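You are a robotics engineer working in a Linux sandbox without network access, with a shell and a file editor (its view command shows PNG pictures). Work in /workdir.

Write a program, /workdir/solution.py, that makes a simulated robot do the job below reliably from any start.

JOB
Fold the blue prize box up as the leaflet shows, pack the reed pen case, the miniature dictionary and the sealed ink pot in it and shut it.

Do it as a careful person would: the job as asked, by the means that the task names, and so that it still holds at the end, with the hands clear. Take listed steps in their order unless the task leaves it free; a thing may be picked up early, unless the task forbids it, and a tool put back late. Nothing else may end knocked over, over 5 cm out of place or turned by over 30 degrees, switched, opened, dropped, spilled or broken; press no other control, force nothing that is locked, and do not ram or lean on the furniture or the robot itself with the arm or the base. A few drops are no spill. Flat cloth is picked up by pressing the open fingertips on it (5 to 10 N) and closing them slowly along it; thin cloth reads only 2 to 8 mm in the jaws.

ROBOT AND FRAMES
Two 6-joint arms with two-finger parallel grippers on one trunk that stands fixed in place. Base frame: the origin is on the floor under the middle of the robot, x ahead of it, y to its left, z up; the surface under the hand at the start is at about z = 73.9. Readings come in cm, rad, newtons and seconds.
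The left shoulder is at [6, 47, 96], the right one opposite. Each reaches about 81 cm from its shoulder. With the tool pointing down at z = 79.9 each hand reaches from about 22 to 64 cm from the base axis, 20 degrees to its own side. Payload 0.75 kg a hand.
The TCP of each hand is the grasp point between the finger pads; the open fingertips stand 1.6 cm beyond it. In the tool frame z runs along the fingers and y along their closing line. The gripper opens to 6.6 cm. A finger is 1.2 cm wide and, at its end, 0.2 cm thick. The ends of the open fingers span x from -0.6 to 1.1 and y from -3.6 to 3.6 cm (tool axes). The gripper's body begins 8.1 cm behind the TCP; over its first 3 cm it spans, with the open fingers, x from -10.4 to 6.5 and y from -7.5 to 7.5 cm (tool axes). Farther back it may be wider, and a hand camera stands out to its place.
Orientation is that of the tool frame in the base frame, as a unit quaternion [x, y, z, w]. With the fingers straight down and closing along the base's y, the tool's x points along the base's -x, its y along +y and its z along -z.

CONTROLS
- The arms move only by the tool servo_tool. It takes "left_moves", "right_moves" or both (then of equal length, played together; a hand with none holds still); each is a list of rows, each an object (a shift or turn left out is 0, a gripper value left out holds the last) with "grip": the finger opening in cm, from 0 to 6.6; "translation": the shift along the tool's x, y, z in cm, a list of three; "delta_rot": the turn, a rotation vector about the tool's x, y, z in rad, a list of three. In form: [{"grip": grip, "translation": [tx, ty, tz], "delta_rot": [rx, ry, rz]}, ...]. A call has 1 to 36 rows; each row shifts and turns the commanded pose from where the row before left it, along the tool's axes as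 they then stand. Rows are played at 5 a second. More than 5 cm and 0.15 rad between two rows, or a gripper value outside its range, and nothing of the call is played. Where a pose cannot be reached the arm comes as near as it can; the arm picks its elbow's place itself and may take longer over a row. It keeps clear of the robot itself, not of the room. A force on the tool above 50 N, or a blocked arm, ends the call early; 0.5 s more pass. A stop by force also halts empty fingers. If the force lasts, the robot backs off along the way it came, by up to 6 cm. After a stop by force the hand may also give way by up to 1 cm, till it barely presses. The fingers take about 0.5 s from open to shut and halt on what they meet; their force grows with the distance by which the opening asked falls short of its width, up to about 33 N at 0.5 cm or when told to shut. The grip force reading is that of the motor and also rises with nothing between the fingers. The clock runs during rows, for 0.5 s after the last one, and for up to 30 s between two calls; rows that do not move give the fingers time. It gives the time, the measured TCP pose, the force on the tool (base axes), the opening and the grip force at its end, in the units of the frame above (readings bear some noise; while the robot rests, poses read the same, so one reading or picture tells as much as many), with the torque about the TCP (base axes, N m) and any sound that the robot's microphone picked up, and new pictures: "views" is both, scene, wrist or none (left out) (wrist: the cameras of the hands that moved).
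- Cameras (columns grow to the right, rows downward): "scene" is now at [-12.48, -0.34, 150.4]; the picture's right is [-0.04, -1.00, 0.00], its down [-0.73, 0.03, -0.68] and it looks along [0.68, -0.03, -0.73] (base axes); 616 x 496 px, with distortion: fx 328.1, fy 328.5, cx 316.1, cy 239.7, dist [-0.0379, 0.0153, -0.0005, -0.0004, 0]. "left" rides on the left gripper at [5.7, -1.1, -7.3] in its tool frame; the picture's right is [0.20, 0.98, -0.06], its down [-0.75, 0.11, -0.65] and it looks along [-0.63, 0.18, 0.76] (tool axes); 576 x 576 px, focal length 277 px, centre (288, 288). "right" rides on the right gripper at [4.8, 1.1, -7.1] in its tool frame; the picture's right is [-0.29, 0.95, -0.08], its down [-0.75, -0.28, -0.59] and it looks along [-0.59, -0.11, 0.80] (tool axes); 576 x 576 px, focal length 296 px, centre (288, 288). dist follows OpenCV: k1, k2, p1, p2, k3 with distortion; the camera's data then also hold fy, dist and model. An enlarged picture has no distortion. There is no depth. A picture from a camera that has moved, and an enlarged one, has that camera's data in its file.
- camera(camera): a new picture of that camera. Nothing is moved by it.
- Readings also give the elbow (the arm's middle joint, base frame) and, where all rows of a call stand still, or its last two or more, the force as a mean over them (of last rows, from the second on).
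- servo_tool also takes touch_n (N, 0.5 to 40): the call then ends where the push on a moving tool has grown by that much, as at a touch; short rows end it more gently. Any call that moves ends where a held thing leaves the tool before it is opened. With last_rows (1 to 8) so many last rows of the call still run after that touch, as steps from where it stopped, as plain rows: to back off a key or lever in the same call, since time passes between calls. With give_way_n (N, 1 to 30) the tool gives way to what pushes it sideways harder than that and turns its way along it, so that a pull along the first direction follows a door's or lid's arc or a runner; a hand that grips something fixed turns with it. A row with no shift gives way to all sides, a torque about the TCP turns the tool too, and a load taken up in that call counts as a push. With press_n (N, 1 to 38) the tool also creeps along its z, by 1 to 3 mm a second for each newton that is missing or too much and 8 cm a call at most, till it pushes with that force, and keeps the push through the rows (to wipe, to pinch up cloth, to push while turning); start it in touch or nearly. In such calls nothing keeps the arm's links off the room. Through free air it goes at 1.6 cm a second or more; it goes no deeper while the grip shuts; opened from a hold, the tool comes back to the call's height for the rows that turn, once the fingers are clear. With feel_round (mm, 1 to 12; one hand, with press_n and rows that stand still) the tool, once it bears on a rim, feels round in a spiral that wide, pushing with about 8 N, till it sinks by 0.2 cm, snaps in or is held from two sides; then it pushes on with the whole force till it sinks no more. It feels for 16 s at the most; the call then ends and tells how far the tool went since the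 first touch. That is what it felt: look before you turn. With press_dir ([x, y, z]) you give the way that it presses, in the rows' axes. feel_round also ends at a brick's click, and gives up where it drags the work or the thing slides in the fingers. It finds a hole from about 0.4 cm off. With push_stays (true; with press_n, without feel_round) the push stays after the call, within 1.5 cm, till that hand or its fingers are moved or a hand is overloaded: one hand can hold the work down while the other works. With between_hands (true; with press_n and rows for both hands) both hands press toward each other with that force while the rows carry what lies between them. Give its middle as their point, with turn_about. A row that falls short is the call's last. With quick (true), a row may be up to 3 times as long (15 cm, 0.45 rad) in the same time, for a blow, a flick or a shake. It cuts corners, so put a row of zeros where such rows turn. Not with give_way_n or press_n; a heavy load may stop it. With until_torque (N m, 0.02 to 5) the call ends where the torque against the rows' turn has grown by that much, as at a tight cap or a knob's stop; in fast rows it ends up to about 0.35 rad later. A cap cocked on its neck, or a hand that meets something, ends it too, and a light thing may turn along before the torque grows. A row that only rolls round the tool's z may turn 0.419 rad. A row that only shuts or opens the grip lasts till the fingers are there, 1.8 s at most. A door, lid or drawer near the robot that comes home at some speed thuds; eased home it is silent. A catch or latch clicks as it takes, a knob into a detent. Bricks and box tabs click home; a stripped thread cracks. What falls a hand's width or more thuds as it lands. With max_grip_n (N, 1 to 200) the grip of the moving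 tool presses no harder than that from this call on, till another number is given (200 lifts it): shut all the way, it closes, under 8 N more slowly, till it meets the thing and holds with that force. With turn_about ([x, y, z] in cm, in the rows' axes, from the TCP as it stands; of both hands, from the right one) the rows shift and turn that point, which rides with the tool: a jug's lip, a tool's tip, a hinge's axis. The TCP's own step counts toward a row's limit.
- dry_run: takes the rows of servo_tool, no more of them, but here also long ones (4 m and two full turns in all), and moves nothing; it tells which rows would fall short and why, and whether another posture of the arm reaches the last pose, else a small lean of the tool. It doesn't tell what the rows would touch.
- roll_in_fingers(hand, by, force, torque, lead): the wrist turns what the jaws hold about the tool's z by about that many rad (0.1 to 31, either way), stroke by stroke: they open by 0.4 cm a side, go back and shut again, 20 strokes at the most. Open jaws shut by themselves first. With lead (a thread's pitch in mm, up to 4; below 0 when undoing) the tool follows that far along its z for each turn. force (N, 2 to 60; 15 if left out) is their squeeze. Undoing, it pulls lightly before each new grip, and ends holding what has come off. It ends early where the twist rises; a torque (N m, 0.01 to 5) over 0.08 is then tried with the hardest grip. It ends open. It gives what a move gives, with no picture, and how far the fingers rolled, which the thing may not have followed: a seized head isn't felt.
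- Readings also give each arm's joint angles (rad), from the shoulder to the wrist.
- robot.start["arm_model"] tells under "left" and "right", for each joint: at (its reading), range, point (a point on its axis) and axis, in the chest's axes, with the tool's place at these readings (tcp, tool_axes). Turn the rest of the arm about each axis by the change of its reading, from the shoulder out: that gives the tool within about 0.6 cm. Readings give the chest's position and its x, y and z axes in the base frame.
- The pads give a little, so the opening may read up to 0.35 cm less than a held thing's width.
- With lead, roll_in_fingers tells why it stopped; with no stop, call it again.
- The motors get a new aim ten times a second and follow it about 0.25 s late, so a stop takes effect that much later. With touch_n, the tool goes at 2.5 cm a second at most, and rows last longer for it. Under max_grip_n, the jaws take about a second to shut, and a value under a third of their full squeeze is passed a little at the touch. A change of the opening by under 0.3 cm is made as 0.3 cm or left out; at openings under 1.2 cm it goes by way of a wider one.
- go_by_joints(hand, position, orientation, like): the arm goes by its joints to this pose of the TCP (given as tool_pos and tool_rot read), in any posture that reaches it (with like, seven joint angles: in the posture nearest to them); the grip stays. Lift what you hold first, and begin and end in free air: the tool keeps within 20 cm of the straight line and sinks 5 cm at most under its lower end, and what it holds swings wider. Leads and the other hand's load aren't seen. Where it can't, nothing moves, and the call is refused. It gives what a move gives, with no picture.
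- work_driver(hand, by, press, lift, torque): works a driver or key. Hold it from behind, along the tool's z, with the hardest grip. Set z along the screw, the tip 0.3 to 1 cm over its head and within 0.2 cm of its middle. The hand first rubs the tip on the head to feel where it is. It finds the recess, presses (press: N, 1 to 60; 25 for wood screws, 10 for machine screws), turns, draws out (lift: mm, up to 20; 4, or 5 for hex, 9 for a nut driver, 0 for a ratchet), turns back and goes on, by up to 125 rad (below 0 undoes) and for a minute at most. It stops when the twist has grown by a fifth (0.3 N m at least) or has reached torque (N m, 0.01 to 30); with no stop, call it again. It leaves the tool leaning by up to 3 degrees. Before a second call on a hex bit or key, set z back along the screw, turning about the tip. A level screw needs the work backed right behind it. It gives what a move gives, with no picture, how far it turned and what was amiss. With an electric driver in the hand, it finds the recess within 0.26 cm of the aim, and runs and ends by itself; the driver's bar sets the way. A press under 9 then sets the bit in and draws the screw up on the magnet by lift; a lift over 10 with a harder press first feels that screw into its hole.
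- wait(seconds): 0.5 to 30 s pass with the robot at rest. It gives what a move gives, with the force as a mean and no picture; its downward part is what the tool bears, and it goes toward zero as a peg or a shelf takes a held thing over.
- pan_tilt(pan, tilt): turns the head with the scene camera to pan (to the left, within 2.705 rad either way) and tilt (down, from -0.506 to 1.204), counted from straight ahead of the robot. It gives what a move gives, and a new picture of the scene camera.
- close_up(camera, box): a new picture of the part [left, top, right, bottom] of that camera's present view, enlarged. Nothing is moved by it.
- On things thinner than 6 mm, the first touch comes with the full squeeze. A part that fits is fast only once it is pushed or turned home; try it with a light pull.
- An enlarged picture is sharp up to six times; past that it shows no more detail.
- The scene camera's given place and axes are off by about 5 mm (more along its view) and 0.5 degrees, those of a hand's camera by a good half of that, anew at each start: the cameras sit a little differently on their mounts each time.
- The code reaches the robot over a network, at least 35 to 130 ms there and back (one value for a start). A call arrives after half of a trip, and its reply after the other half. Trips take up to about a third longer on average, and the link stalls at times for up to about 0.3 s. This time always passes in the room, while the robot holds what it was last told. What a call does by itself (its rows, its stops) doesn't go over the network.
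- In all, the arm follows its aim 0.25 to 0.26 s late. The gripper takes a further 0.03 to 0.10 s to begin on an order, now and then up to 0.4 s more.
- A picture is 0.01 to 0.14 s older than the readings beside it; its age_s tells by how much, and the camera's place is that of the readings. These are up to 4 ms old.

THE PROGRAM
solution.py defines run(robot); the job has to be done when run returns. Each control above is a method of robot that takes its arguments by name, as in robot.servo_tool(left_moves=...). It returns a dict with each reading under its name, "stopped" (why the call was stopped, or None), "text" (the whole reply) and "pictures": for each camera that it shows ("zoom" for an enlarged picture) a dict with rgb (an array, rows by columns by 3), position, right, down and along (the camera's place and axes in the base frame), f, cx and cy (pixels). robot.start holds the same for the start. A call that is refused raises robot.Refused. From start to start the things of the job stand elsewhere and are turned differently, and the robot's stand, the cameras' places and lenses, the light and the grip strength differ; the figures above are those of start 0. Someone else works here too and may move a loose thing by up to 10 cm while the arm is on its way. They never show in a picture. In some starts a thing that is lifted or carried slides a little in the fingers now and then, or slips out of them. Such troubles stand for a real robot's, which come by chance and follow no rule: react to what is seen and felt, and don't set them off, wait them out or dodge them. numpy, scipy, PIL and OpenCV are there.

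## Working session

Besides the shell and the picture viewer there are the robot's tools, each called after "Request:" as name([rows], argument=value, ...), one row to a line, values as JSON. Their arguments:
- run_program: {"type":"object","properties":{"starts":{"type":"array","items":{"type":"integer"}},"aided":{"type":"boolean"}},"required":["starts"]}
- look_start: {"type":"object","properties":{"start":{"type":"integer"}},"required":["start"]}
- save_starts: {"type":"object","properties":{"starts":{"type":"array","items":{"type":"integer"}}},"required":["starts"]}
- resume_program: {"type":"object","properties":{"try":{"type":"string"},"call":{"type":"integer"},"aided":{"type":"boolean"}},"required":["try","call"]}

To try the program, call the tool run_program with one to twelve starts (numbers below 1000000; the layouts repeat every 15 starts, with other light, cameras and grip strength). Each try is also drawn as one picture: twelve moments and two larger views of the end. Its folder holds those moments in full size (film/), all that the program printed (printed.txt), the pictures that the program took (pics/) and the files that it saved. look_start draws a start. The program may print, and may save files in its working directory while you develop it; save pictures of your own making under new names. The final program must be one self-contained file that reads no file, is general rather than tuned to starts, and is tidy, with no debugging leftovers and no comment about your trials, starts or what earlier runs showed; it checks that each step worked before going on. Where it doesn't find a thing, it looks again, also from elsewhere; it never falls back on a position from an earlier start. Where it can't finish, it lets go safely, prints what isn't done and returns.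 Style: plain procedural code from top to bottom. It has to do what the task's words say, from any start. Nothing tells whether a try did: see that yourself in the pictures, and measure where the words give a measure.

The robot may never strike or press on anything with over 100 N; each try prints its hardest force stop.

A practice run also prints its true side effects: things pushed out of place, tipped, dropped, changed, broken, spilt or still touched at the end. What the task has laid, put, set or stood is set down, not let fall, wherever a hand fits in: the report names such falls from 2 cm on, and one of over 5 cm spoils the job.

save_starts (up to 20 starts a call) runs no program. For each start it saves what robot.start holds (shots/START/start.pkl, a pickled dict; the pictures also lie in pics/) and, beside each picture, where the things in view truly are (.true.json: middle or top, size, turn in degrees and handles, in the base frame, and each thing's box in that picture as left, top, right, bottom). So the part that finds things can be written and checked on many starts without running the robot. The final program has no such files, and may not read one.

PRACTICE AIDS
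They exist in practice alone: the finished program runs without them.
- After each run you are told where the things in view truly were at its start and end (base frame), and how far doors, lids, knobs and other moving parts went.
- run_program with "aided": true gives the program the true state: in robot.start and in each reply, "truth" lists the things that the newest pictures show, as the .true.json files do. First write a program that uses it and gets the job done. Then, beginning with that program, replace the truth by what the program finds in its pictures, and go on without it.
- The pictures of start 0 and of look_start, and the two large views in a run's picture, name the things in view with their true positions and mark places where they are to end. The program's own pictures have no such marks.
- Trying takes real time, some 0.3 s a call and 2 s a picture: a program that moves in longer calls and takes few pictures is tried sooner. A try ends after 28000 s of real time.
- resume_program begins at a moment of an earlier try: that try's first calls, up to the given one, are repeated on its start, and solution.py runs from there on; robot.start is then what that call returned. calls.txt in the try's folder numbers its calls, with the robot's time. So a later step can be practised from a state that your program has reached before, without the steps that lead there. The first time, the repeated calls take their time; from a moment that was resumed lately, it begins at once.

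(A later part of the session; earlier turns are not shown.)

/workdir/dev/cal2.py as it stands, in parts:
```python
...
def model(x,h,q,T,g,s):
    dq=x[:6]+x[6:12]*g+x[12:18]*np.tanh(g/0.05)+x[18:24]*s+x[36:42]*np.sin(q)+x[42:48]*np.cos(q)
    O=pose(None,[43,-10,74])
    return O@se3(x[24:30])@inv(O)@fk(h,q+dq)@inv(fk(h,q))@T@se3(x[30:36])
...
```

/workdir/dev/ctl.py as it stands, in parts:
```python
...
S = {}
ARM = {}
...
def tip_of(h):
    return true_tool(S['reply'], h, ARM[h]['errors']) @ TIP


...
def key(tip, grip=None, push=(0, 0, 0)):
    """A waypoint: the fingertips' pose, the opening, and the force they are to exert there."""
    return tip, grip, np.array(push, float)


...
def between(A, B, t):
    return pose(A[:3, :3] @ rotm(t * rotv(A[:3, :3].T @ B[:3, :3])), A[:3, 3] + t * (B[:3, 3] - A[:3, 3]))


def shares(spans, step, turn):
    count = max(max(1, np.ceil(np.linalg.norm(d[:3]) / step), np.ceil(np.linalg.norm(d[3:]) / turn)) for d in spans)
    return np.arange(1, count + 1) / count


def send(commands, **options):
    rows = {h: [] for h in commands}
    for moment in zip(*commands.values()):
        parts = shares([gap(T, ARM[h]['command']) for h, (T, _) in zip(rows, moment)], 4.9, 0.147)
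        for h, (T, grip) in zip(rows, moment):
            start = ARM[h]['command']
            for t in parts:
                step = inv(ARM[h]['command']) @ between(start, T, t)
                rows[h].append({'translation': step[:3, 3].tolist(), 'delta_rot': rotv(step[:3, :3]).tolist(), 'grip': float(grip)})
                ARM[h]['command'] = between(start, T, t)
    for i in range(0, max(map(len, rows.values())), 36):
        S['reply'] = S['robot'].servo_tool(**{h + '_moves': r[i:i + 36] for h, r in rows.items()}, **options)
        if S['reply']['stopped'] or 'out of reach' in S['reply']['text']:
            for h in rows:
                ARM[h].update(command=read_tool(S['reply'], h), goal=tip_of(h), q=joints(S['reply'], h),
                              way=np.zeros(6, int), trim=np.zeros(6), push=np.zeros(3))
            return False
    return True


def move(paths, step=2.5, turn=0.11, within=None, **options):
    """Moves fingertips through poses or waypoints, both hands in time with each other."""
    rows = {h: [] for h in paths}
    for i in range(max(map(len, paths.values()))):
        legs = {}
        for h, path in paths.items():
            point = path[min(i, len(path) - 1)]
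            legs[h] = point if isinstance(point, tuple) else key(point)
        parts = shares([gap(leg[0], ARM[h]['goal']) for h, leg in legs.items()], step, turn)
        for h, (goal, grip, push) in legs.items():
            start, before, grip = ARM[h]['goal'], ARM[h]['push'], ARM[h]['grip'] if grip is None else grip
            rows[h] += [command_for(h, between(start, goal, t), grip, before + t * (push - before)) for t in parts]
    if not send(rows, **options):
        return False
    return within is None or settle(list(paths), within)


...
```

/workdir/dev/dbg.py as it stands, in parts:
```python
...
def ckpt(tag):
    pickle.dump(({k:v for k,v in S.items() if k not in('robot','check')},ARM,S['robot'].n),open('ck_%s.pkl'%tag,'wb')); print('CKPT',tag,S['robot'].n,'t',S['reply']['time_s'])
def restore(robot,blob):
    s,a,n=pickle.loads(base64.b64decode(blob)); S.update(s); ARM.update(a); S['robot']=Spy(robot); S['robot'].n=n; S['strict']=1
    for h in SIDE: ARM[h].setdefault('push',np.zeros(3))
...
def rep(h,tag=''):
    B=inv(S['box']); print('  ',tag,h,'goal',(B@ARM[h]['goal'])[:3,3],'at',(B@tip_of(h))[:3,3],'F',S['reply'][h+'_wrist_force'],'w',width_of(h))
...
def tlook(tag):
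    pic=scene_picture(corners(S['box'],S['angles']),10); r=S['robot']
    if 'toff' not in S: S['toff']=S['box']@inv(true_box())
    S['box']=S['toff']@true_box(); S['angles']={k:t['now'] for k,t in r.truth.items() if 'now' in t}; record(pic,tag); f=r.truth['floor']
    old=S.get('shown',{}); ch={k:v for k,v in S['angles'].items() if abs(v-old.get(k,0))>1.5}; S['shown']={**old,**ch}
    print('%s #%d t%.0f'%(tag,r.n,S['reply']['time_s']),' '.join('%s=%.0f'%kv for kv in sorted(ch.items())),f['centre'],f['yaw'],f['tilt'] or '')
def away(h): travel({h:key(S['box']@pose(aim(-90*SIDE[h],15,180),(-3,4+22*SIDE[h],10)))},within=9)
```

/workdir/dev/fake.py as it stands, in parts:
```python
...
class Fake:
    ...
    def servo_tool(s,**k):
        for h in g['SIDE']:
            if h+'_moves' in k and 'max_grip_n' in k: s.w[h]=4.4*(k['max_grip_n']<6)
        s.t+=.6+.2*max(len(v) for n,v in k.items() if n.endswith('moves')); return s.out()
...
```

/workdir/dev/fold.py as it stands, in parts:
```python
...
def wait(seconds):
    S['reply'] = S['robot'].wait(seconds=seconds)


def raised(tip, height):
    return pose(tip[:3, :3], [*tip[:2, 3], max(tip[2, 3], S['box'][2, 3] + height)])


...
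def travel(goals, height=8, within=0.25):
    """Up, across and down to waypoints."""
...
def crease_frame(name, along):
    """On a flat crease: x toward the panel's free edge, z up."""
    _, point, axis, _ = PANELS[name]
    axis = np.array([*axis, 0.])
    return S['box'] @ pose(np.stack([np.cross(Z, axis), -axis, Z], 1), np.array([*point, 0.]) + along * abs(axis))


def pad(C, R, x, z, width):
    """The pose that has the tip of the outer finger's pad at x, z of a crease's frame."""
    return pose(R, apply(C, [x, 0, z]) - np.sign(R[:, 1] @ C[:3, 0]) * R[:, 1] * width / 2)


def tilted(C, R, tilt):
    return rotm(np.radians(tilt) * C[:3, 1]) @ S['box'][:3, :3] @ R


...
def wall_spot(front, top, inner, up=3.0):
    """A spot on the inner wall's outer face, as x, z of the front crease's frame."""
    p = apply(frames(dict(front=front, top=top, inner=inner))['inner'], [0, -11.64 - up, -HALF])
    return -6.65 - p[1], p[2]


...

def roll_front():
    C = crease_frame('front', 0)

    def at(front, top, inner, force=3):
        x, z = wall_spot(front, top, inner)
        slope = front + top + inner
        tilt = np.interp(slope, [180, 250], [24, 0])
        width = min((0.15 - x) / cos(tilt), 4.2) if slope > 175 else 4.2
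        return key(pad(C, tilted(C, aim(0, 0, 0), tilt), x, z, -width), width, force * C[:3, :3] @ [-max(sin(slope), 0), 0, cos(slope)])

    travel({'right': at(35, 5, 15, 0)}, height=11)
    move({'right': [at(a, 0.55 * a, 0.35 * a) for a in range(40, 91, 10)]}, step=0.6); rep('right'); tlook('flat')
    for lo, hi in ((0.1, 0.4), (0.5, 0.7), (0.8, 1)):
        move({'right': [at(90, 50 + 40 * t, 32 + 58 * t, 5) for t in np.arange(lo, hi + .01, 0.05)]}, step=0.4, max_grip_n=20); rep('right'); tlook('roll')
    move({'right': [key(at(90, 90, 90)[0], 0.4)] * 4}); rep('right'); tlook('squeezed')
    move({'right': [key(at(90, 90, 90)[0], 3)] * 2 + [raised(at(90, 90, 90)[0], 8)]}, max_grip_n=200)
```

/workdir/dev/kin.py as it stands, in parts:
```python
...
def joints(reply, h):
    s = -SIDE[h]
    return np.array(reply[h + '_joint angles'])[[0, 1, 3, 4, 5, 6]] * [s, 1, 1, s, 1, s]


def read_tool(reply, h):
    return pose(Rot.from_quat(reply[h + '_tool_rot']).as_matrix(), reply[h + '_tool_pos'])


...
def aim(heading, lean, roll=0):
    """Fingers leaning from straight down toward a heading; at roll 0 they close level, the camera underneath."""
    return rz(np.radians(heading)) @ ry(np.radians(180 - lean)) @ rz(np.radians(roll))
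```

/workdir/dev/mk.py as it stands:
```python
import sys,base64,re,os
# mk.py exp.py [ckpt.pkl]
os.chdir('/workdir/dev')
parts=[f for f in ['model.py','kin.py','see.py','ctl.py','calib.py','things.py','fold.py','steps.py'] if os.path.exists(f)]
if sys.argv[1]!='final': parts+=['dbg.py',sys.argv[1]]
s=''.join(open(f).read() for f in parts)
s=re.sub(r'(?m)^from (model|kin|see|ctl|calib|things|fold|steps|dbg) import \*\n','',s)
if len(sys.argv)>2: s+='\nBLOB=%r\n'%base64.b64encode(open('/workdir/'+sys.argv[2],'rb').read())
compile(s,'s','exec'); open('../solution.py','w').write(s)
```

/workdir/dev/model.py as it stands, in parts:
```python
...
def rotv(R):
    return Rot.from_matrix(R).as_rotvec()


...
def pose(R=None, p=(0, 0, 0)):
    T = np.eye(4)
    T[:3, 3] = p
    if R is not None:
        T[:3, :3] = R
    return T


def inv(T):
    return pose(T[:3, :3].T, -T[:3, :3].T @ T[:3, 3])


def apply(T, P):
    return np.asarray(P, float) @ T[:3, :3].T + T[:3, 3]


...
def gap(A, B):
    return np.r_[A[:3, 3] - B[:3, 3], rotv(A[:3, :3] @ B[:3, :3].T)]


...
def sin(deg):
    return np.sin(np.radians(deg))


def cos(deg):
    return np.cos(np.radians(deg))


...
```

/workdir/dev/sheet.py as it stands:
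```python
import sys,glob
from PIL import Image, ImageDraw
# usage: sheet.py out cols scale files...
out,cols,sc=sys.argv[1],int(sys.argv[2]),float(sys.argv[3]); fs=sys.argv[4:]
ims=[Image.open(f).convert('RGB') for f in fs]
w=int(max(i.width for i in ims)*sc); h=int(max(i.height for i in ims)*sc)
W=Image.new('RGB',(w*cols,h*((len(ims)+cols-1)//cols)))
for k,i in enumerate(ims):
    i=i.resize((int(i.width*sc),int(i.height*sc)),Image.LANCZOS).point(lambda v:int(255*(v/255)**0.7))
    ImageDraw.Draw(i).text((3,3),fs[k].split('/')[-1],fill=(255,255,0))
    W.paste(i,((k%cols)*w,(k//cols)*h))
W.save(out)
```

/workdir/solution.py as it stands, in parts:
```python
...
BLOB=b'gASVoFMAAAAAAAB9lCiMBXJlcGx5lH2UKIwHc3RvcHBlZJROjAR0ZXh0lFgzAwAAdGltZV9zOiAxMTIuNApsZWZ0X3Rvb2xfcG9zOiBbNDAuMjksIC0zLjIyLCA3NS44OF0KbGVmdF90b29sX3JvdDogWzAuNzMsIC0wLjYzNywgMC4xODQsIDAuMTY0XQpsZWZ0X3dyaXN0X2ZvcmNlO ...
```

View /workdir/view/a.png

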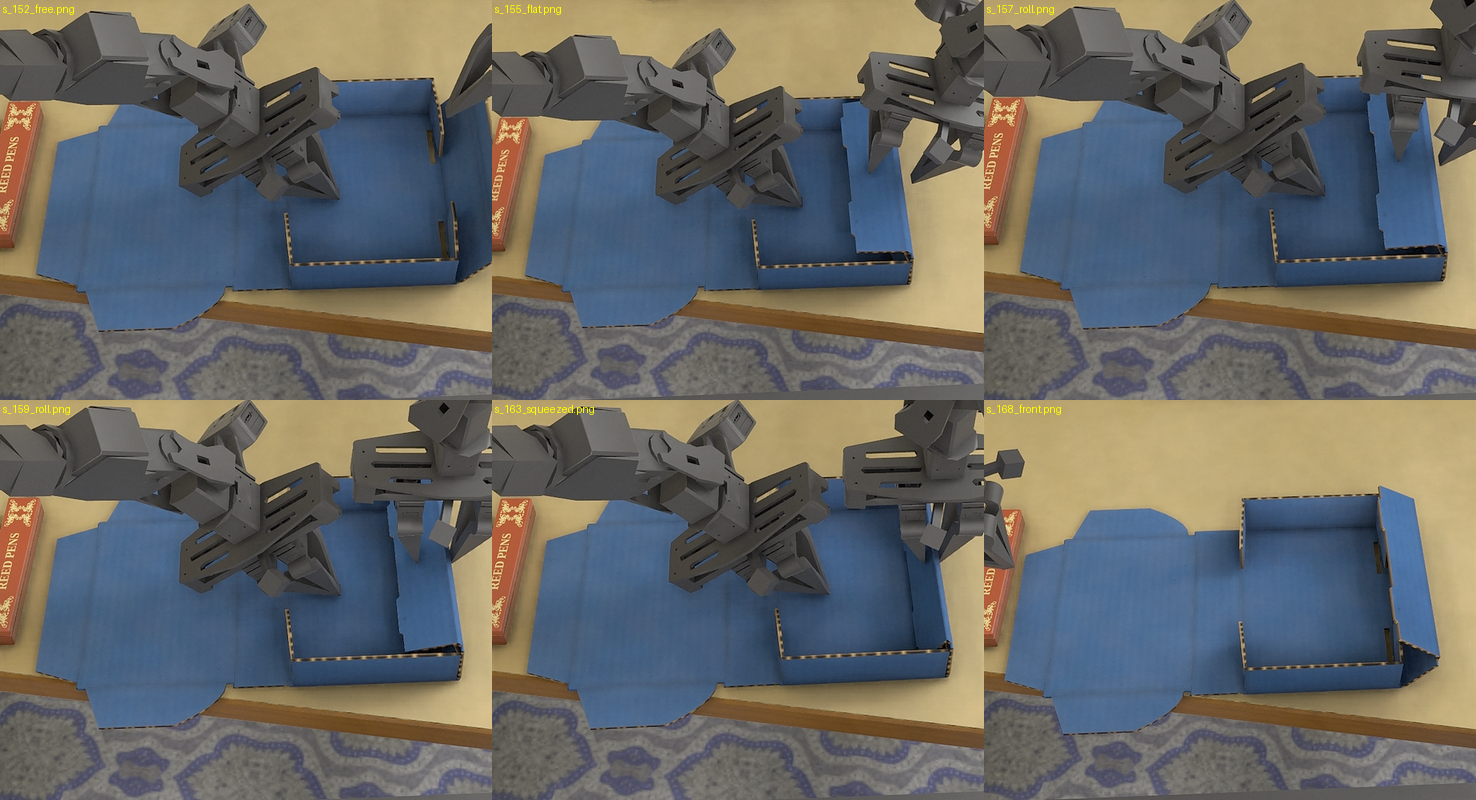

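```bash
cd /workdir; python3 - <<'E'
s=open('/workdir/dev/fold.py').read()
a=s.index('def roll_front')
s=s[:a]+'''def roll_front():
    C = crease_frame('front', 0)

    def at(slope):
        front, top = (np.interp(slope, [60, 87, 125, 166, 190, 238, 270], v) for v in ([38, 52, 70, 83, 86, 88, 90], [4, 10, 20, 35, 48, 62, 85]))
        x, z = wall_spot(front, top, slope - front - top, 3.1)
        x += np.interp(slope, [170, 230], [0.3, 0])
        tilt = np.interp(slope, [180, 250], [24, 0])
        width = min((0.25 - x) / cos(tilt), 4.2) if slope > 190 else 4.2
        push = np.interp(slope, [87, 190, 270], [0, 5, 5]) * C[:3, :3] @ [-0.5 * max(sin(slope), 0), 0, cos(slope) - 0.4 * (slope > 210)]
        return key(pad(C, tilted(C, aim(0, 0, 0), tilt), x, z, -width), width, push)

    travel({'right': at(60)}, height=11)
    move({'right': [at(a) for a in range(70, 181, 10)]}, step=0.6); rep('right'); tlook('flat')
    for lo, hi in ((185, 210), (215, 240), (245, 270)):
        move({'right': [at(a) for a in range(lo, hi + 1, 5)]}, step=0.3, max_grip_n=20); rep('right'); tlook('roll')
    move({'right': [key(at(270)[0], 0.4, -4 * Z)] * 4}); rep('right'); tlook('squeezed')
    move({'right': [key(at(270)[0], 0.4, -f * Z) for f in (8, 12, 16, 20)]}); rep('right'); tlook('pressed')
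    move({'right': [key(at(270)[0], 3)] * 3 + [raised(at(270)[0], 8)]}, max_grip_n=200)
'''
open('/workdir/dev/fold.py','w').write(s)
E
cat > dev/e10.py <<'E'
def run(robot):
    restore(robot,BLOB)
    roll_front(); tlook('free'); away('right'); away('left'); tlook('front'); ckpt('f')
E
python3 dev/mk.py e10.py runs/030_start0/ck_e.pkl; python3 dev/fake.py | grep -B1 CHECK
```

```text
-- roll 156
   CHECK 157 {'hands': -0.1}
```

Request:
resume_program(try="030_start0", call=152, aided=true)

```text
start 0: the program ran to its end; ended at 352 s after 14 calls; force stops 1, the hardest at 50 N; side effects: prize is still touched; prize inner is still touched; picture: runs/031_start0/film.png
truly, at the start (base frame, cm): blue prize box middle [42.5, -12.3, 74.0], turned 2.0 degrees; reed pen case middle [42.8, 24.4, 75.0], turned -2.0 degrees; blue prize box inside top [42.5, -12.2, 74.2], turned 2.0 degrees; miniature dictionary middle [56.5, -37.8, 75.1], turned -62.0 degrees; sealed ink pot middle [36.2, -35.0, 75.5], turned -133.0 degrees; blue prize box inner wall middle [43.0, -26.1, 74.0], turned to 0.0 degrees (shut 90.0, open 0.0); blue prize box wall top middle [42.9, -23.6, 74.0], turned to -0.0 degrees (shut 90.0, open 0.0); blue prize box left front ear middle [32.0, -21.7, 74.0], turned to -0.0 degrees (shut 90.0, open 0.0); blue prize box front wall middle [42.8, -21.2, 74.0], turned to -0.0 degrees (shut 90.0, open 0.0); blue prize box left lid wing middle [32.1, 4.7, 74.0], turned to 0.0 degrees (shut 90.0, open 0.0); blue prize box lid middle [41.9, 4.8, 74.0], turned to -0.0 degrees (shut 90.0, open 0.0); blue prize box left back ear middle [31.4, -3.9, 74.0], turned to 0.0 degrees (shut 90.0, open 0.0); blue prize box back wall middle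 [42.2, -3.5, 74.0], turned to -0.0 degrees (shut 90.0, open 0.0); blue prize box left side middle [31.7, -12.7, 74.0], turned to 0.0 degrees (shut 90.0, open 0.0); blue prize box lid flap middle [41.7, 12.6, 74.0], turned to 0.0 degrees (shut 90.0, open 0.0); blue prize box right front ear middle [53.6, -21.0, 74.0], turned to -0.0 degrees (shut 90.0, open 0.0)
truly, at the end (base frame, cm): blue prize box middle [39.9, -5.6, 74.0], turned 0.0 degrees; reed pen case middle [42.8, 24.4, 75.0], turned -2.0 degrees; blue prize box inside top [39.9, -5.4, 74.2], turned 0.0 degrees; miniature dictionary middle [56.5, -37.8, 75.1], turned -62.0 degrees; sealed ink pot middle [36.2, -35.0, 75.5], turned -133.0 degrees; blue prize box front wall middle [39.9, -12.3, 76.2], turned to 89.8 degrees (shut 90.0, open 0.0); blue prize box inner wall middle [39.9, -11.4, 76.6], turned to 116.2 degrees (shut 90.0, open 0.0); blue prize box wall top middle [39.9, -12.0, 78.5], turned to 54.0 degrees (shut 90.0, open 0.0); blue prize box back wall middle [39.9, 3.2, 74.0], turned to 0.0 degrees (shut 90.0, open 0.0); blue prize box left front ear middle [33.8, -12.0, 76.3], turned to 89.6 degrees (shut 90.0, open 0.0); blue prize box right back ear middle [46.2, 0.8, 76.2], turned to 87.1 degrees (shut 90.0, open 0.0); blue prize box left back ear middle [33.6, 0.9, 76.2], turned to 85.6 degrees (shut 90.0, open 0.0); blue prize box right side middle [48.6, -5.6, 76.2], turned to 87.6 degrees (shut 90.0, open 0.0); blue prize box left side middle [31.1, -5.6, 76.2], turned to 87.6 degrees (shut 90.0, open 0.0); blue prize box lid middle [39.9, 11.5, 74.0], turned to -0.0 degrees (shut 90.0, open 0.0); blue prize box right lid wing middle [49.7, 11.8, 74.0], turned to 0.0 degrees (shut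 90.0, open 0.0)
truly, parts that move: blue prize box inner wall turns from 90 (shut) to 0 (open) degrees: 0 at the start, 0 to 121.2 on the way, 116.2 at the end; blue prize box wall top turns from 90 (shut) to 0 (open) degrees: -0 at the start, -0.5 to 59.5 on the way, 54 at the end; blue prize box left front ear turns from 90 (shut) to 0 (open) degrees: -0 at the start, -31.2 to 146.5 on the way, 89.6 at the end; blue prize box front wall turns from 90 (shut) to 0 (open) degrees: -0 at the start, -1.1 to 90.9 on the way, 89.8 at the end; blue prize box left lid wing turns from 90 (shut) to 0 (open) degrees: 0 at the start, 0 to 0 on the way, 0 at the end; blue prize box lid turns from 90 (shut) to 0 (open) degrees: -0 at the start, -0.2 to 0.2 on the way, -0 at the end; blue prize box left back ear turns from 90 (shut) to 0 (open) degrees: 0 at the start, -31.1 to 145 on the way, 85.6 at the end; blue prize box back wall turns from 90 (shut) to 0 (open) degrees: -0 at the start, -0.6 to 0.2 on the way, 0 at the end
    right goal [ 0.   -5.71  4.13] at [ 0.02 -5.93  3.94] F [-4.3, -4.1, 8.7] w 4.25
flat #155 t341 far_fe=92 front=91 inner=62 near_fe=92 top=33 [39.8, -5.6, 74.0] 0.0 
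    right goal [ 0.1  -5.31  2.93] at [ 0.14 -5.75  2.83] F [-5.3, -6.0, 10.0] w 3.35
roll #157 t343 far_fe=94 inner=81 near_fe=94 top=49 [39.8, -5.6, 74.0] 0.0 
    right goal [ 0.1  -5.71  1.96] at [-0.07 -5.98  1.38] F [-5.3, -4.8, 6.3] w 2.45
roll #159 t345 far=87 far_fe=89 front=89 inner=103 near=87 near_fe=89 top=56 [39.8, -5.6, 74.0] 0.0 
   CHECK 160 {'hands': -0.1}
    right goal [ 0.1  -6.37  1.28] at [-0.03 -6.25  1.22] F [3.7, 7.5, 0.3] w 1.08
roll #161 t347 front=91 inner=121 top=54 [39.9, -5.6, 74.0] 0.0 
    right goal [ 0.   -6.37  1.28] at [-0.09 -6.36  1.27] F [-4.6, -2.9, 16.8] w 0.83
squeezed #163 t349 top=58 [39.9, -5.6, 74.0] 0.0 
    right goal [ 0.   -6.37  1.28] at [-0.08 -6.38  1.28] F [1.7, 3.5, 34.5] w 0.83
pressed #165 t351  [39.9, -5.6, 74.0] 0.0 
   [166 352s] stopped in row 2 (right hand): the force on the tool passed its limit at 50 N (the readings are from after the stop); the commanded pose is now the measured one
```

```bash
cd /workdir; ls runs/031_start0/film; tail -n 6 runs/031_start0/calls.txt | cut -c1-600; python3 dev/sheet.py view/a.png 2 1.1 runs/031_start0/s_{161,165}*.png
```

```text
00_112s.png
01_130s.png
02_137s.png
03_153s.png
04_179s.png
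05_206s.png
06_218s.png
07_249s.png
08_282s.png
09_314s.png
10_331s.png
11_352s.png
161 347.4 s close_up
162 349.0 s servo_tool
163 349.1 s close_up
164 350.6 s servo_tool
165 350.7 s close_up
166 351.8 s servo_tool
```

View /workdir/view/a.png

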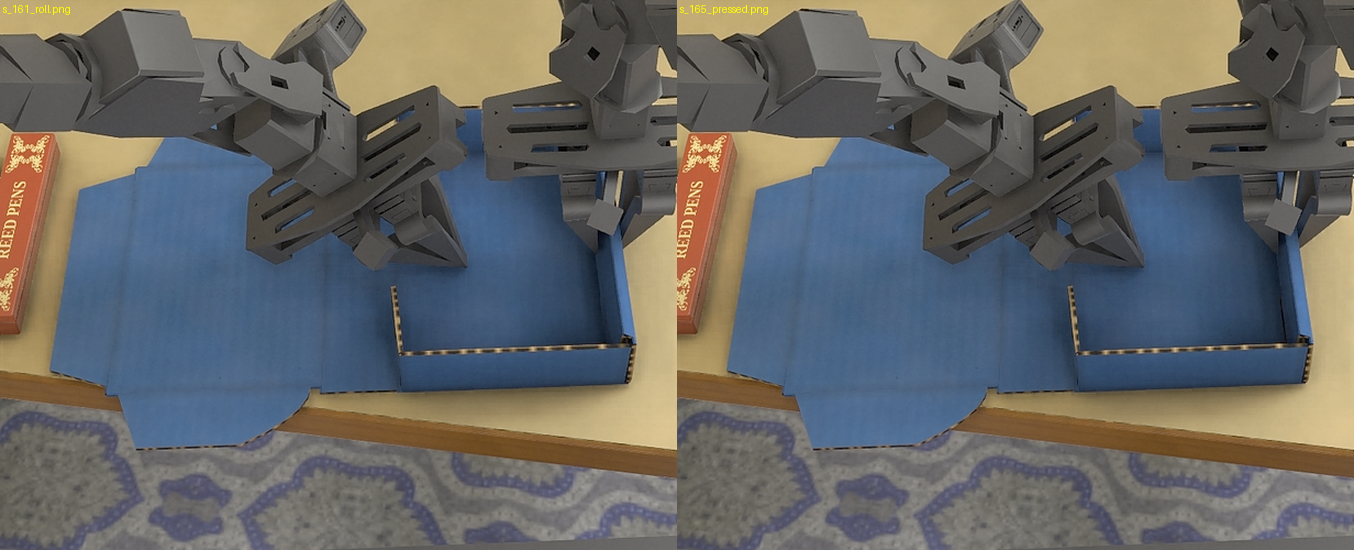

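```bash
cd /workdir; python3 - <<'E'
s=open('/workdir/dev/fold.py').read()
a=s.index('def roll_front')
s=s[:a]+'''def roll_front():
    C = crease_frame('front', 0)

    def at(slope):
        front, top = (np.interp(slope, [60, 87, 125, 166, 190, 238, 270], v) for v in ([38, 52, 70, 83, 86, 88, 90], [4, 10, 20, 35, 48, 62, 85]))
        x, z = wall_spot(front, top, slope - front - top, np.interp(slope, [190, 270], [2.6, 3]))
        x += np.interp(slope, [170, 230], [0.3, 0])
        tilt = np.interp(slope, [180, 250], [24, 0])
        width = min((0.25 - x) / cos(tilt), 4.2) if slope > 190 else 4.2
        push = np.interp(slope, [87, 190, 270], [0, 5, 5]) * C[:3, :3] @ [-0.5 * max(sin(slope), 0), 0, cos(min(slope, 180))]
        return key(pad(C, tilted(C, aim(0, 0, 0), tilt), x, z, -width), width, push)

    def pinch(z, width, force):
        return key(C @ pose(C[:3, :3].T @ tilted(C, aim(0, 0, 0), 0), (-0.33, 0, z)), width, -force * Z)

    travel({'right': at(60)}, height=11)
    move({'right': [at(a) for a in range(70, 181, 10)]}, step=0.6); rep('right'); tlook('flat')
    move({'right': [at(a) for a in range(185, 261, 5)]}, step=0.3, max_grip_n=20); rep('right'); tlook('roll')
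    move({'right': [pinch(1.2, 1.2, 5), pinch(1, 1.0, 5), pinch(1, 1.0, 5)]}); rep('right'); tlook('squeezed')
    move({'right': [pinch(0.7, 1, 8), pinch(0.4, 1, 10)]}); rep('right'); tlook('pressed')
    move({'right': [pinch(0.4, 1, 13), pinch(0.4, 1, 16)]}); rep('right'); tlook('pressed')
    wait(5)
    move({'right': [pinch(0.4, 1, 4)] * 3 + [pinch(0.4, w, 4) for w in (1.3, 1.3, 1.6, 1.6)]}); rep('right'); tlook('eased')
    move({'right': [pinch(0.6, 4, 0)] * 3 + [pinch(8, 4, 0)]}, max_grip_n=200)
'''
open('/workdir/dev/fold.py','w').write(s)
E
python3 dev/mk.py e10.py runs/030_start0/ck_e.pkl
```

```text
(no output)
```

Request:
resume_program(try="030_start0", call=152, aided=true)

```text
start 0: the program ran to its end; ended at 367 s after 19 calls; force stops 0; side effects: none; picture: runs/032_start0/film.png
truly, at the start (base frame, cm): blue prize box middle [42.5, -12.3, 74.0], turned 2.0 degrees; reed pen case middle [42.8, 24.4, 75.0], turned -2.0 degrees; blue prize box inside top [42.5, -12.2, 74.2], turned 2.0 degrees; miniature dictionary middle [56.5, -37.8, 75.1], turned -62.0 degrees; sealed ink pot middle [36.2, -35.0, 75.5], turned -133.0 degrees; blue prize box inner wall middle [43.0, -26.1, 74.0], turned to 0.0 degrees (shut 90.0, open 0.0); blue prize box wall top middle [42.9, -23.6, 74.0], turned to -0.0 degrees (shut 90.0, open 0.0); blue prize box left front ear middle [32.0, -21.7, 74.0], turned to -0.0 degrees (shut 90.0, open 0.0); blue prize box front wall middle [42.8, -21.2, 74.0], turned to -0.0 degrees (shut 90.0, open 0.0); blue prize box left lid wing middle [32.1, 4.7, 74.0], turned to 0.0 degrees (shut 90.0, open 0.0); blue prize box lid middle [41.9, 4.8, 74.0], turned to -0.0 degrees (shut 90.0, open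 0.0); blue prize box left back ear middle [31.4, -3.9, 74.0], turned to 0.0 degrees (shut 90.0, open 0.0); blue prize box back wall middle [42.2, -3.5, 74.0], turned to -0.0 degrees (shut 90.0, open 0.0); blue prize box left side middle [31.7, -12.7, 74.0], turned to 0.0 degrees (shut 90.0, open 0.0); blue prize box lid flap middle [41.7, 12.6, 74.0], turned to 0.0 degrees (shut 90.0, open 0.0); blue prize box right front ear middle [53.6, -21.0, 74.0], turned to -0.0 degrees (shut 90.0, open 0.0)
truly, at the end (base frame, cm): blue prize box middle [39.1, -4.8, 74.0], turned 0.0 degrees; reed pen case middle [42.8, 24.4, 75.0], turned -2.0 degrees; blue prize box inside top [39.1, -4.6, 74.2], turned 0.0 degrees; sealed ink pot middle [36.2, -35.0, 75.5], turned -133.0 degrees; blue prize box lid flap middle [39.2, 20.2, 74.0], turned to 0.0 degrees (shut 90.0, open 0.0); blue prize box wall top middle [39.0, -14.0, 77.7], turned to 57.0 degrees (shut 90.0, open 0.0); blue prize box inner wall middle [39.0, -12.2, 79.3], turned to 33.4 degrees (shut 90.0, open 0.0); blue prize box lid middle [39.2, 12.3, 74.0], turned to -0.0 degrees (shut 90.0, open 0.0); blue prize box front wall middle [39.0, -12.8, 75.7], turned to 52.0 degrees (shut 90.0, open 0.0); blue prize box left lid wing middle [29.4, 12.7, 74.0], turned to 0.0 degrees (shut 90.0, open 0.0); blue prize box left front ear middle [33.0, -11.3, 76.3], turned to 86.5 degrees (shut 90.0, open 0.0); blue prize box right front ear middle [45.1, -11.3, 76.3], turned to 87.2 degrees (shut 90.0, open 0.0); blue prize box right lid wing middle [49.0, 12.5, 74.0], turned to 0.0 degrees (shut 90.0, open 0.0); blue prize box back wall middle [39.1, 4.0, 74.0], turned to 0.0 degrees (shut 90.0, open 0.0); blue prize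 box left back ear middle [32.8, 1.7, 76.3], turned to 85.6 degrees (shut 90.0, open 0.0); blue prize box left side middle [30.3, -4.8, 76.2], turned to 87.5 degrees (shut 90.0, open 0.0)
truly, parts that move: blue prize box inner wall turns from 90 (shut) to 0 (open) degrees: 0 at the start, 0 to 59.4 on the way, 33.4 at the end; blue prize box wall top turns from 90 (shut) to 0 (open) degrees: -0 at the start, -0 to 97.6 on the way, 57 at the end; blue prize box left front ear turns from 90 (shut) to 0 (open) degrees: -0 at the start, -0 to 93.2 on the way, 86.5 at the end; blue prize box front wall turns from 90 (shut) to 0 (open) degrees: -0 at the start, -0 to 90.8 on the way, 52 at the end; blue prize box left lid wing turns from 90 (shut) to 0 (open) degrees: 0 at the start, 0 to 0 on the way, 0 at the end; blue prize box lid turns from 90 (shut) to 0 (open) degrees: -0 at the start, -0 to -0 on the way, -0 at the end; blue prize box left back ear turns from 90 (shut) to 0 (open) degrees: 0 at the start, 0 to 85.6 on the way, 85.6 at the end; blue prize box back wall turns from 90 (shut) to 0 (open) degrees: -0 at the start, -0 to -0 on the way, 0 at the end
    right goal [ 0.   -6.21  4.13] at [ 0.06 -6.36  3.9 ] F [-4.4, -3.9, 9.5] w 4.25
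flat #155 t340 far_fe=93 front=91 inner=52 near_fe=93 top=43 [39.8, -5.6, 74.0] 0.0 
   CHECK 156 {'hands': -0.1}
    right goal [ 0.1  -6.14  1.59] at [ 0.02 -5.88  1.85] F [-2.9, 0.4, 18.4] w 1.91
roll #157 t345 far=90 far_fe=91 inner=58 near=90 near_fe=91 top=98 [39.8, -5.6, 74.0] 0.0 
    right goal [ 0.1  -6.32  1.  ] at [ 0.03 -5.87  1.86] F [-4.0, -0.3, 32.6] w 1.91
squeezed #159 t346  [39.8, -5.6, 74.0] 0.0 
    right goal [ 0.1  -6.32  0.4 ] at [ 0.06 -5.86  1.87] F [-6.5, -2.0, 44.0] w 1.91
pressed #161 t347  [39.9, -5.6, 74.0] 0.0 
    right goal [ 0.   -6.32  0.4 ] at [-0.03 -5.86  1.88] F [-8.5, -5.1, 45.2] w 1.91
pressed #163 t349  [39.9, -5.6, 74.0] 0.0 
    right goal [ 0.   -6.32  0.4 ] at [-0.02 -5.83  1.81] F [-2.5, -1.5, 12.1] w 1.91
eased #166 t357  [39.9, -5.6, 74.0] 0.0 
free #168 t359 far=86 far_fe=87 front=52 inner=33 near=88 near_fe=87 top=57 [39.9, -5.6, 74.0] 0.0 
front #171 t366  [39.1, -4.8, 74.0] 0.0 
CKPT f 171 t 366.5
```

```bash
cd /workdir; python3 - <<'E'
s=open('/workdir/dev/fold.py').read()
s=s.replace("[4, 10, 20, 35, 48, 62, 85]","[4, 10, 20, 33, 42, 50, 54]").replace("np.interp(slope, [190, 270], [2.6, 3])","3.1").replace("np.interp(slope, [87, 190, 270], [0, 5, 5])","np.interp(slope, [87, 190, 240], [0, 4, 0])")
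s=s.replace("pinch(1.2, 1.2, 5), pinch(1, 1.0, 5), pinch(1, 1.0, 5)","pinch(1.5, 1.2, 0), pinch(1.4, 0.9, 0), pinch(1.4, 0.9, 0)").replace("pinch(0.7, 1, 8), pinch(0.4, 1, 10)","pinch(1.1, 0.9, 2), pinch(0.8, 0.9, 4)").replace("pinch(0.4, 1, 13), pinch(0.4, 1, 16)","pinch(0.6, 0.9, 6), pinch(0.4, 0.9, 9)").replace("[pinch(0.4, 1, 4)] * 3 + [pinch(0.4, w, 4)","[pinch(0.4, 0.9, 2)] * 3 + [pinch(0.4, w, 2)")
open('/workdir/dev/fold.py','w').write(s)
E
python3 dev/mk.py e10.py runs/030_start0/ck_e.pkl
```

```text
(no output)
```

Request:
resume_program(try="030_start0", call=152, aided=true)

```text
start 0: the program ran to its end; ended at 346 s after 4 calls; force stops 0; side effects: prize is still touched; prize front is still touched; prize inner is still touched; picture: runs/033_start0/film.png
truly, at the start (base frame, cm): blue prize box middle [42.5, -12.3, 74.0], turned 2.0 degrees; reed pen case middle [42.8, 24.4, 75.0], turned -2.0 degrees; blue prize box inside top [42.5, -12.2, 74.2], turned 2.0 degrees; miniature dictionary middle [56.5, -37.8, 75.1], turned -62.0 degrees; sealed ink pot middle [36.2, -35.0, 75.5], turned -133.0 degrees; blue prize box inner wall middle [43.0, -26.1, 74.0], turned to 0.0 degrees (shut 90.0, open 0.0); blue prize box wall top middle [42.9, -23.6, 74.0], turned to -0.0 degrees (shut 90.0, open 0.0); blue prize box left front ear middle [32.0, -21.7, 74.0], turned to -0.0 degrees (shut 90.0, open 0.0); blue prize box front wall middle [42.8, -21.2, 74.0], turned to -0.0 degrees (shut 90.0, open 0.0); blue prize box left lid wing middle [32.1, 4.7, 74.0], turned to 0.0 degrees (shut 90.0, open 0.0); blue prize box lid middle [41.9, 4.8, 74.0], turned to -0.0 degrees (shut 90.0, open 0.0); blue prize box left back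 ear middle [31.4, -3.9, 74.0], turned to 0.0 degrees (shut 90.0, open 0.0); blue prize box back wall middle [42.2, -3.5, 74.0], turned to -0.0 degrees (shut 90.0, open 0.0); blue prize box left side middle [31.7, -12.7, 74.0], turned to 0.0 degrees (shut 90.0, open 0.0); blue prize box lid flap middle [41.7, 12.6, 74.0], turned to 0.0 degrees (shut 90.0, open 0.0); blue prize box right front ear middle [53.6, -21.0, 74.0], turned to -0.0 degrees (shut 90.0, open 0.0)
truly, at the end (base frame, cm): blue prize box middle [39.9, -5.7, 74.0], turned 0.0 degrees; reed pen case middle [42.8, 24.4, 75.0], turned -2.0 degrees; blue prize box inside top [39.9, -5.5, 74.2], turned 0.0 degrees; miniature dictionary middle [56.5, -37.8, 75.1], turned -62.0 degrees; sealed ink pot middle [36.2, -35.0, 75.5], turned -133.0 degrees; blue prize box wall top middle [39.9, -12.1, 78.5], turned to 64.9 degrees (shut 90.0, open 0.0); blue prize box inner wall middle [39.9, -11.3, 76.6], turned to 100.6 degrees (shut 90.0, open 0.0); blue prize box front wall middle [39.9, -12.4, 76.2], turned to 88.6 degrees (shut 90.0, open 0.0); blue prize box back wall middle [39.9, 3.1, 74.0], turned to 0.0 degrees (shut 90.0, open 0.0); blue prize box right front ear middle [45.9, -12.0, 76.3], turned to 89.4 degrees (shut 90.0, open 0.0); blue prize box left front ear middle [33.9, -12.1, 76.2], turned to 89.5 degrees (shut 90.0, open 0.0); blue prize box right back ear middle [46.2, 0.8, 76.2], turned to 87.1 degrees (shut 90.0, open 0.0); blue prize box left back ear middle [33.6, 0.8, 76.2], turned to 85.6 degrees (shut 90.0, open 0.0); blue prize box right side middle [48.6, -5.7, 76.2], turned to 88.0 degrees (shut 90.0, open 0.0); blue prize box left side middle [31.2, -5.7, 76.2], turned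 to 88.0 degrees (shut 90.0, open 0.0); blue prize box lid middle [39.9, 11.4, 74.0], turned to -0.0 degrees (shut 90.0, open 0.0)
truly, parts that move: blue prize box inner wall turns from 90 (shut) to 0 (open) degrees: 0 at the start, 0 to 100.6 on the way, 100.6 at the end; blue prize box wall top turns from 90 (shut) to 0 (open) degrees: -0 at the start, -0 to 64.9 on the way, 64.9 at the end; blue prize box left front ear turns from 90 (shut) to 0 (open) degrees: -0 at the start, -0 to 92.4 on the way, 89.5 at the end; blue prize box front wall turns from 90 (shut) to 0 (open) degrees: -0 at the start, -0 to 90.8 on the way, 88.6 at the end; blue prize box left lid wing turns from 90 (shut) to 0 (open) degrees: 0 at the start, 0 to 0 on the way, 0 at the end; blue prize box lid turns from 90 (shut) to 0 (open) degrees: -0 at the start, -0 to -0 on the way, -0 at the end; blue prize box left back ear turns from 90 (shut) to 0 (open) degrees: 0 at the start, 0 to 85.6 on the way, 85.6 at the end; blue prize box back wall turns from 90 (shut) to 0 (open) degrees: -0 at the start, -0 to -0 on the way, 0 at the end
    right goal [ 0.   -5.75  4.16] at [ 0.03 -5.94  4.  ] F [-5.2, -4.9, 8.4] w 4.21
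flat #155 t341 far_fe=93 front=91 inner=55 near_fe=92 top=37 [39.8, -5.6, 74.0] 0.0 
   CHECK 156 {'hands': -0.1}
   [156 346s] stopped in row 17 (right hand): the held thing left the tool; the commanded pose is now the measured one
```

```bash
cd /workdir; python3 - <<'E'
s=open('/workdir/dev/ctl.py').read()
a=s.index('def send'); b=s.index('def move')
s=s[:a]+'''def row_to(h, T, grip):
    step = inv(ARM[h]['command']) @ T
    ARM[h]['command'] = T
    return {'translation': step[:3, 3].tolist(), 'delta_rot': rotv(step[:3, :3]).tolist(), 'grip': float(grip)}


def send(commands, **options):
    """Plays commands; card that gives way between the jaws reads as a lost hold, which is no reason to stop."""
    moments = list(zip(*commands.values()))
    while moments:
        rows, played = {h: [] for h in commands}, []
        for i, moment in enumerate(moments):
            parts = shares([gap(T, ARM[h]['command']) for h, (T, _) in zip(rows, moment)], 4.9, 0.147)
            if len(played) + len(parts) > 36:
                break
            played += [i + (t == 1) for t in parts]
            for h, (T, grip) in zip(rows, moment):
                start = ARM[h]['command']
                rows[h] += [row_to(h, between(start, T, t), grip) for t in parts]
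        S['reply'] = reply = S['robot'].servo_tool(**{h + '_moves': r for h, r in rows.items()}, **options)
        done = played[-1]
        if reply['stopped'] or 'out of reach' in reply['text']:
            for h in rows:
                ARM[h]['command'] = read_tool(reply, h)
            if 'held thing' not in reply['text'] or any(ARM[h].get('load') for h in rows):
                for h in rows:
                    ARM[h].update(goal=tip_of(h), q=joints(reply, h), way=np.zeros(6, int), trim=np.zeros(6), push=np.zeros(3))
                return False
            row = re.search(r'row (\\d+)', reply['text'])
            done = max(1, played[min(int(row[1]), len(played)) - 1] - 1) if row else done
        moments = moments[done:]
    return True


'''+s[b:]
open('/workdir/dev/ctl.py','w').write(s)
s=open('/workdir/dev/model.py').read()
s='import re\n\n'+s
open('/workdir/dev/model.py','w').write(s)
E
python3 dev/mk.py e10.py runs/030_start0/ck_e.pkl
```

```text
(no output)
```

Request:
resume_program(try="030_start0", call=152, aided=true)

```text
start 0: the program ran to its end; ended at 370 s after 21 calls; force stops 0; side effects: none; picture: runs/034_start0/film.png
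truly, at the start (base frame, cm): blue prize box middle [42.5, -12.3, 74.0], turned 2.0 degrees; reed pen case middle [42.8, 24.4, 75.0], turned -2.0 degrees; blue prize box inside top [42.5, -12.2, 74.2], turned 2.0 degrees; miniature dictionary middle [56.5, -37.8, 75.1], turned -62.0 degrees; sealed ink pot middle [36.2, -35.0, 75.5], turned -133.0 degrees; blue prize box inner wall middle [43.0, -26.1, 74.0], turned to 0.0 degrees (shut 90.0, open 0.0); blue prize box wall top middle [42.9, -23.6, 74.0], turned to -0.0 degrees (shut 90.0, open 0.0); blue prize box left front ear middle [32.0, -21.7, 74.0], turned to -0.0 degrees (shut 90.0, open 0.0); blue prize box front wall middle [42.8, -21.2, 74.0], turned to -0.0 degrees (shut 90.0, open 0.0); blue prize box left lid wing middle [32.1, 4.7, 74.0], turned to 0.0 degrees (shut 90.0, open 0.0); blue prize box lid middle [41.9, 4.8, 74.0], turned to -0.0 degrees (shut 90.0, open 0.0); blue prize box left back ear middle [31.4, -3.9, 74.0], turned to 0.0 degrees (shut 90.0, open 0.0); blue prize box back wall middle [42.2, -3.5, 74.0], turned to -0.0 degrees (shut 90.0, open 0.0); blue prize box left side middle [31.7, -12.7, 74.0], turned to 0.0 degrees (shut 90.0, open 0.0); blue prize box lid flap middle [41.7, 12.6, 74.0], turned to 0.0 degrees (shut 90.0, open 0.0); blue prize box right front ear middle [53.6, -21.0, 74.0], turned to -0.0 degrees (shut 90.0, open 0.0)
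truly, at the end (base frame, cm): blue prize box middle [39.9, -5.6, 74.0], turned 1.0 degrees; reed pen case middle [42.8, 24.4, 75.0], turned -2.0 degrees; blue prize box inside top [39.9, -5.5, 74.2], turned 1.0 degrees; miniature dictionary middle [56.5, -37.8, 75.1], turned -62.0 degrees; sealed ink pot middle [36.2, -35.0, 75.5], turned -133.0 degrees; blue prize box wall top middle [40.1, -14.9, 77.8], turned to 35.7 degrees (shut 90.0, open 0.0); blue prize box inner wall middle [40.1, -13.0, 79.0], turned to 67.1 degrees (shut 90.0, open 0.0); blue prize box front wall middle [40.1, -13.6, 75.7], turned to 52.3 degrees (shut 90.0, open 0.0); blue prize box lid flap middle [39.4, 19.3, 74.0], turned to 0.0 degrees (shut 90.0, open 0.0); blue prize box left front ear middle [34.0, -12.3, 76.3], turned to 86.5 degrees (shut 90.0, open 0.0); blue prize box lid middle [39.5, 11.5, 74.0], turned to -0.0 degrees (shut 90.0, open 0.0); blue prize box right front ear middle [46.2, -11.9, 76.3], turned to 87.2 degrees (shut 90.0, open 0.0); blue prize box left lid wing middle [29.7, 11.5, 74.0], turned to 0.0 degrees (shut 90.0, open 0.0); blue prize box right lid wing middle [49.3, 12.0, 74.0], turned to 0.0 degrees (shut 90.0, open 0.0); blue prize box left side middle [31.2, -5.8, 76.2], turned to 87.5 degrees (shut 90.0, open 0.0); blue prize box back wall middle [39.7, 3.2, 74.0], turned to 0.0 degrees (shut 90.0, open 0.0)
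truly, parts that move: blue prize box inner wall turns from 90 (shut) to 0 (open) degrees: 0 at the start, 0 to 114.9 on the way, 67.1 at the end; blue prize box wall top turns from 90 (shut) to 0 (open) degrees: -0 at the start, -0 to 68.5 on the way, 35.7 at the end; blue prize box left front ear turns from 90 (shut) to 0 (open) degrees: -0 at the start, -0 to 92.1 on the way, 86.5 at the end; blue prize box front wall turns from 90 (shut) to 0 (open) degrees: -0 at the start, -0 to 90.7 on the way, 52.3 at the end; blue prize box left lid wing turns from 90 (shut) to 0 (open) degrees: 0 at the start, 0 to 0 on the way, 0 at the end; blue prize box lid turns from 90 (shut) to 0 (open) degrees: -0 at the start, -0.1 to -0 on the way, -0 at the end; blue prize box left back ear turns from 90 (shut) to 0 (open) degrees: 0 at the start, 0 to 85.6 on the way, 85.5 at the end; blue prize box back wall turns from 90 (shut) to 0 (open) degrees: -0 at the start, -0 to -0 on the way, 0 at the end
    right goal [ 0.   -5.75  4.16] at [ 0.05 -5.94  4.05] F [-4.0, -3.8, 8.7] w 4.25
flat #155 t341 far_fe=92 front=91 inner=58 near_fe=92 top=33 [39.8, -5.6, 74.0] 0.0 
   CHECK 156 {'hands': -0.1}
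   [156 346s] stopped in row 17 (right hand): the held thing left the tool; the commanded pose is now the measured one
    right goal [ 0.1  -6.19  1.7 ] at [ 0.34 -6.25  2.08] F [7.9, 3.6, -1.3] w 1.37
roll #158 t346 far=88 far_fe=90 front=89 inner=106 near=88 near_fe=90 top=62 [39.9, -5.7, 74.0] 0.0 
   [159 349s] stopped in row 3 (right hand): the held thing left the tool; the commanded pose is now the measured one
    right goal [-0.05 -6.22  1.4 ] at [ 0.19 -6.29  1.84] F [-1.8, -4.0, 13.9] w 0.79
squeezed #161 t350 inner=115 top=65 [40.0, -5.6, 74.0] 0.0 
    right goal [-0.15 -6.32  0.8 ] at [ 0.18 -6.32  1.82] F [-3.1, -5.2, 28.1] w 0.79
pressed #163 t351  [40.0, -5.6, 74.0] 1.0 
    right goal [-0.17 -6.32  0.4 ] at [ 0.2  -6.29  1.83] F [-6.5, -8.6, 32.5] w 0.79
pressed #165 t352  [40.0, -5.5, 74.0] 1.0 
    right goal [-0.17 -6.42  0.4 ] at [ 0.4  -6.06  1.95] F [-3.1, -3.5, 2.0] w 1.66
eased #168 t360 inner=107 top=57 [40.2, -5.5, 74.0] 1.0 
   CHECK 169 {'hands': -0.1}
free #170 t362 far=86 far_fe=87 front=52 inner=67 near_fe=87 top=36 [40.0, -5.7, 74.0] 1.0 
front #173 t370  [39.9, -5.6, 74.0] 1.0 
CKPT f 173 t 370.2
```

```bash
cd /workdir; python3 - <<'E'
s=open('/workdir/dev/fold.py').read()
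s=s.replace("np.interp(slope, [180, 250], [24, 0])","np.interp(slope, [180, 250], [24, 6])")
a=s.index("    def pinch")
s=s[:a]+'''    travel({'right': at(60)}, height=11)
    move({'right': [at(a) for a in range(70, 181, 10)]}, step=0.6)
    move({'right': [at(a) for a in range(185, 261, 5)]}, step=0.3, max_grip_n=20); rep('right'); tlook('roll')
    z = apply(inv(C), tip_of('right')[:3, 3])[2]

    def pinch(tilt, grip):
        gape = (4.3 - z) * sin(max(-5.5 - tilt, 0))
        return key(pad(C, tilted(C, aim(0, 0, 0), tilt), -0.8, z - 0.017 * (6 - tilt), -0.95 - gape), grip + gape, -2 * Z)

    move({'right': [pinch(6, 0.7)] * 3}); rep('right'); tlook('squeezed')
    away('left'); ckpt('p')
    for lo, hi in ((5, 0), (-1, -5), (-6, -10), (-11, -15)):
        move({'right': [pinch(a, 0.7) for a in range(lo, hi - 1, -1)]}); rep('right'); tlook('rocked')
    wait(5)
    move({'right': [pinch(-15, 3)] * 3 + [raised(pinch(-15, 3)[0], 8)]}, max_grip_n=200)
'''
open('/workdir/dev/fold.py','w').write(s)
E
python3 dev/mk.py e10.py runs/030_start0/ck_e.pkl
```

```text
(no output)
```

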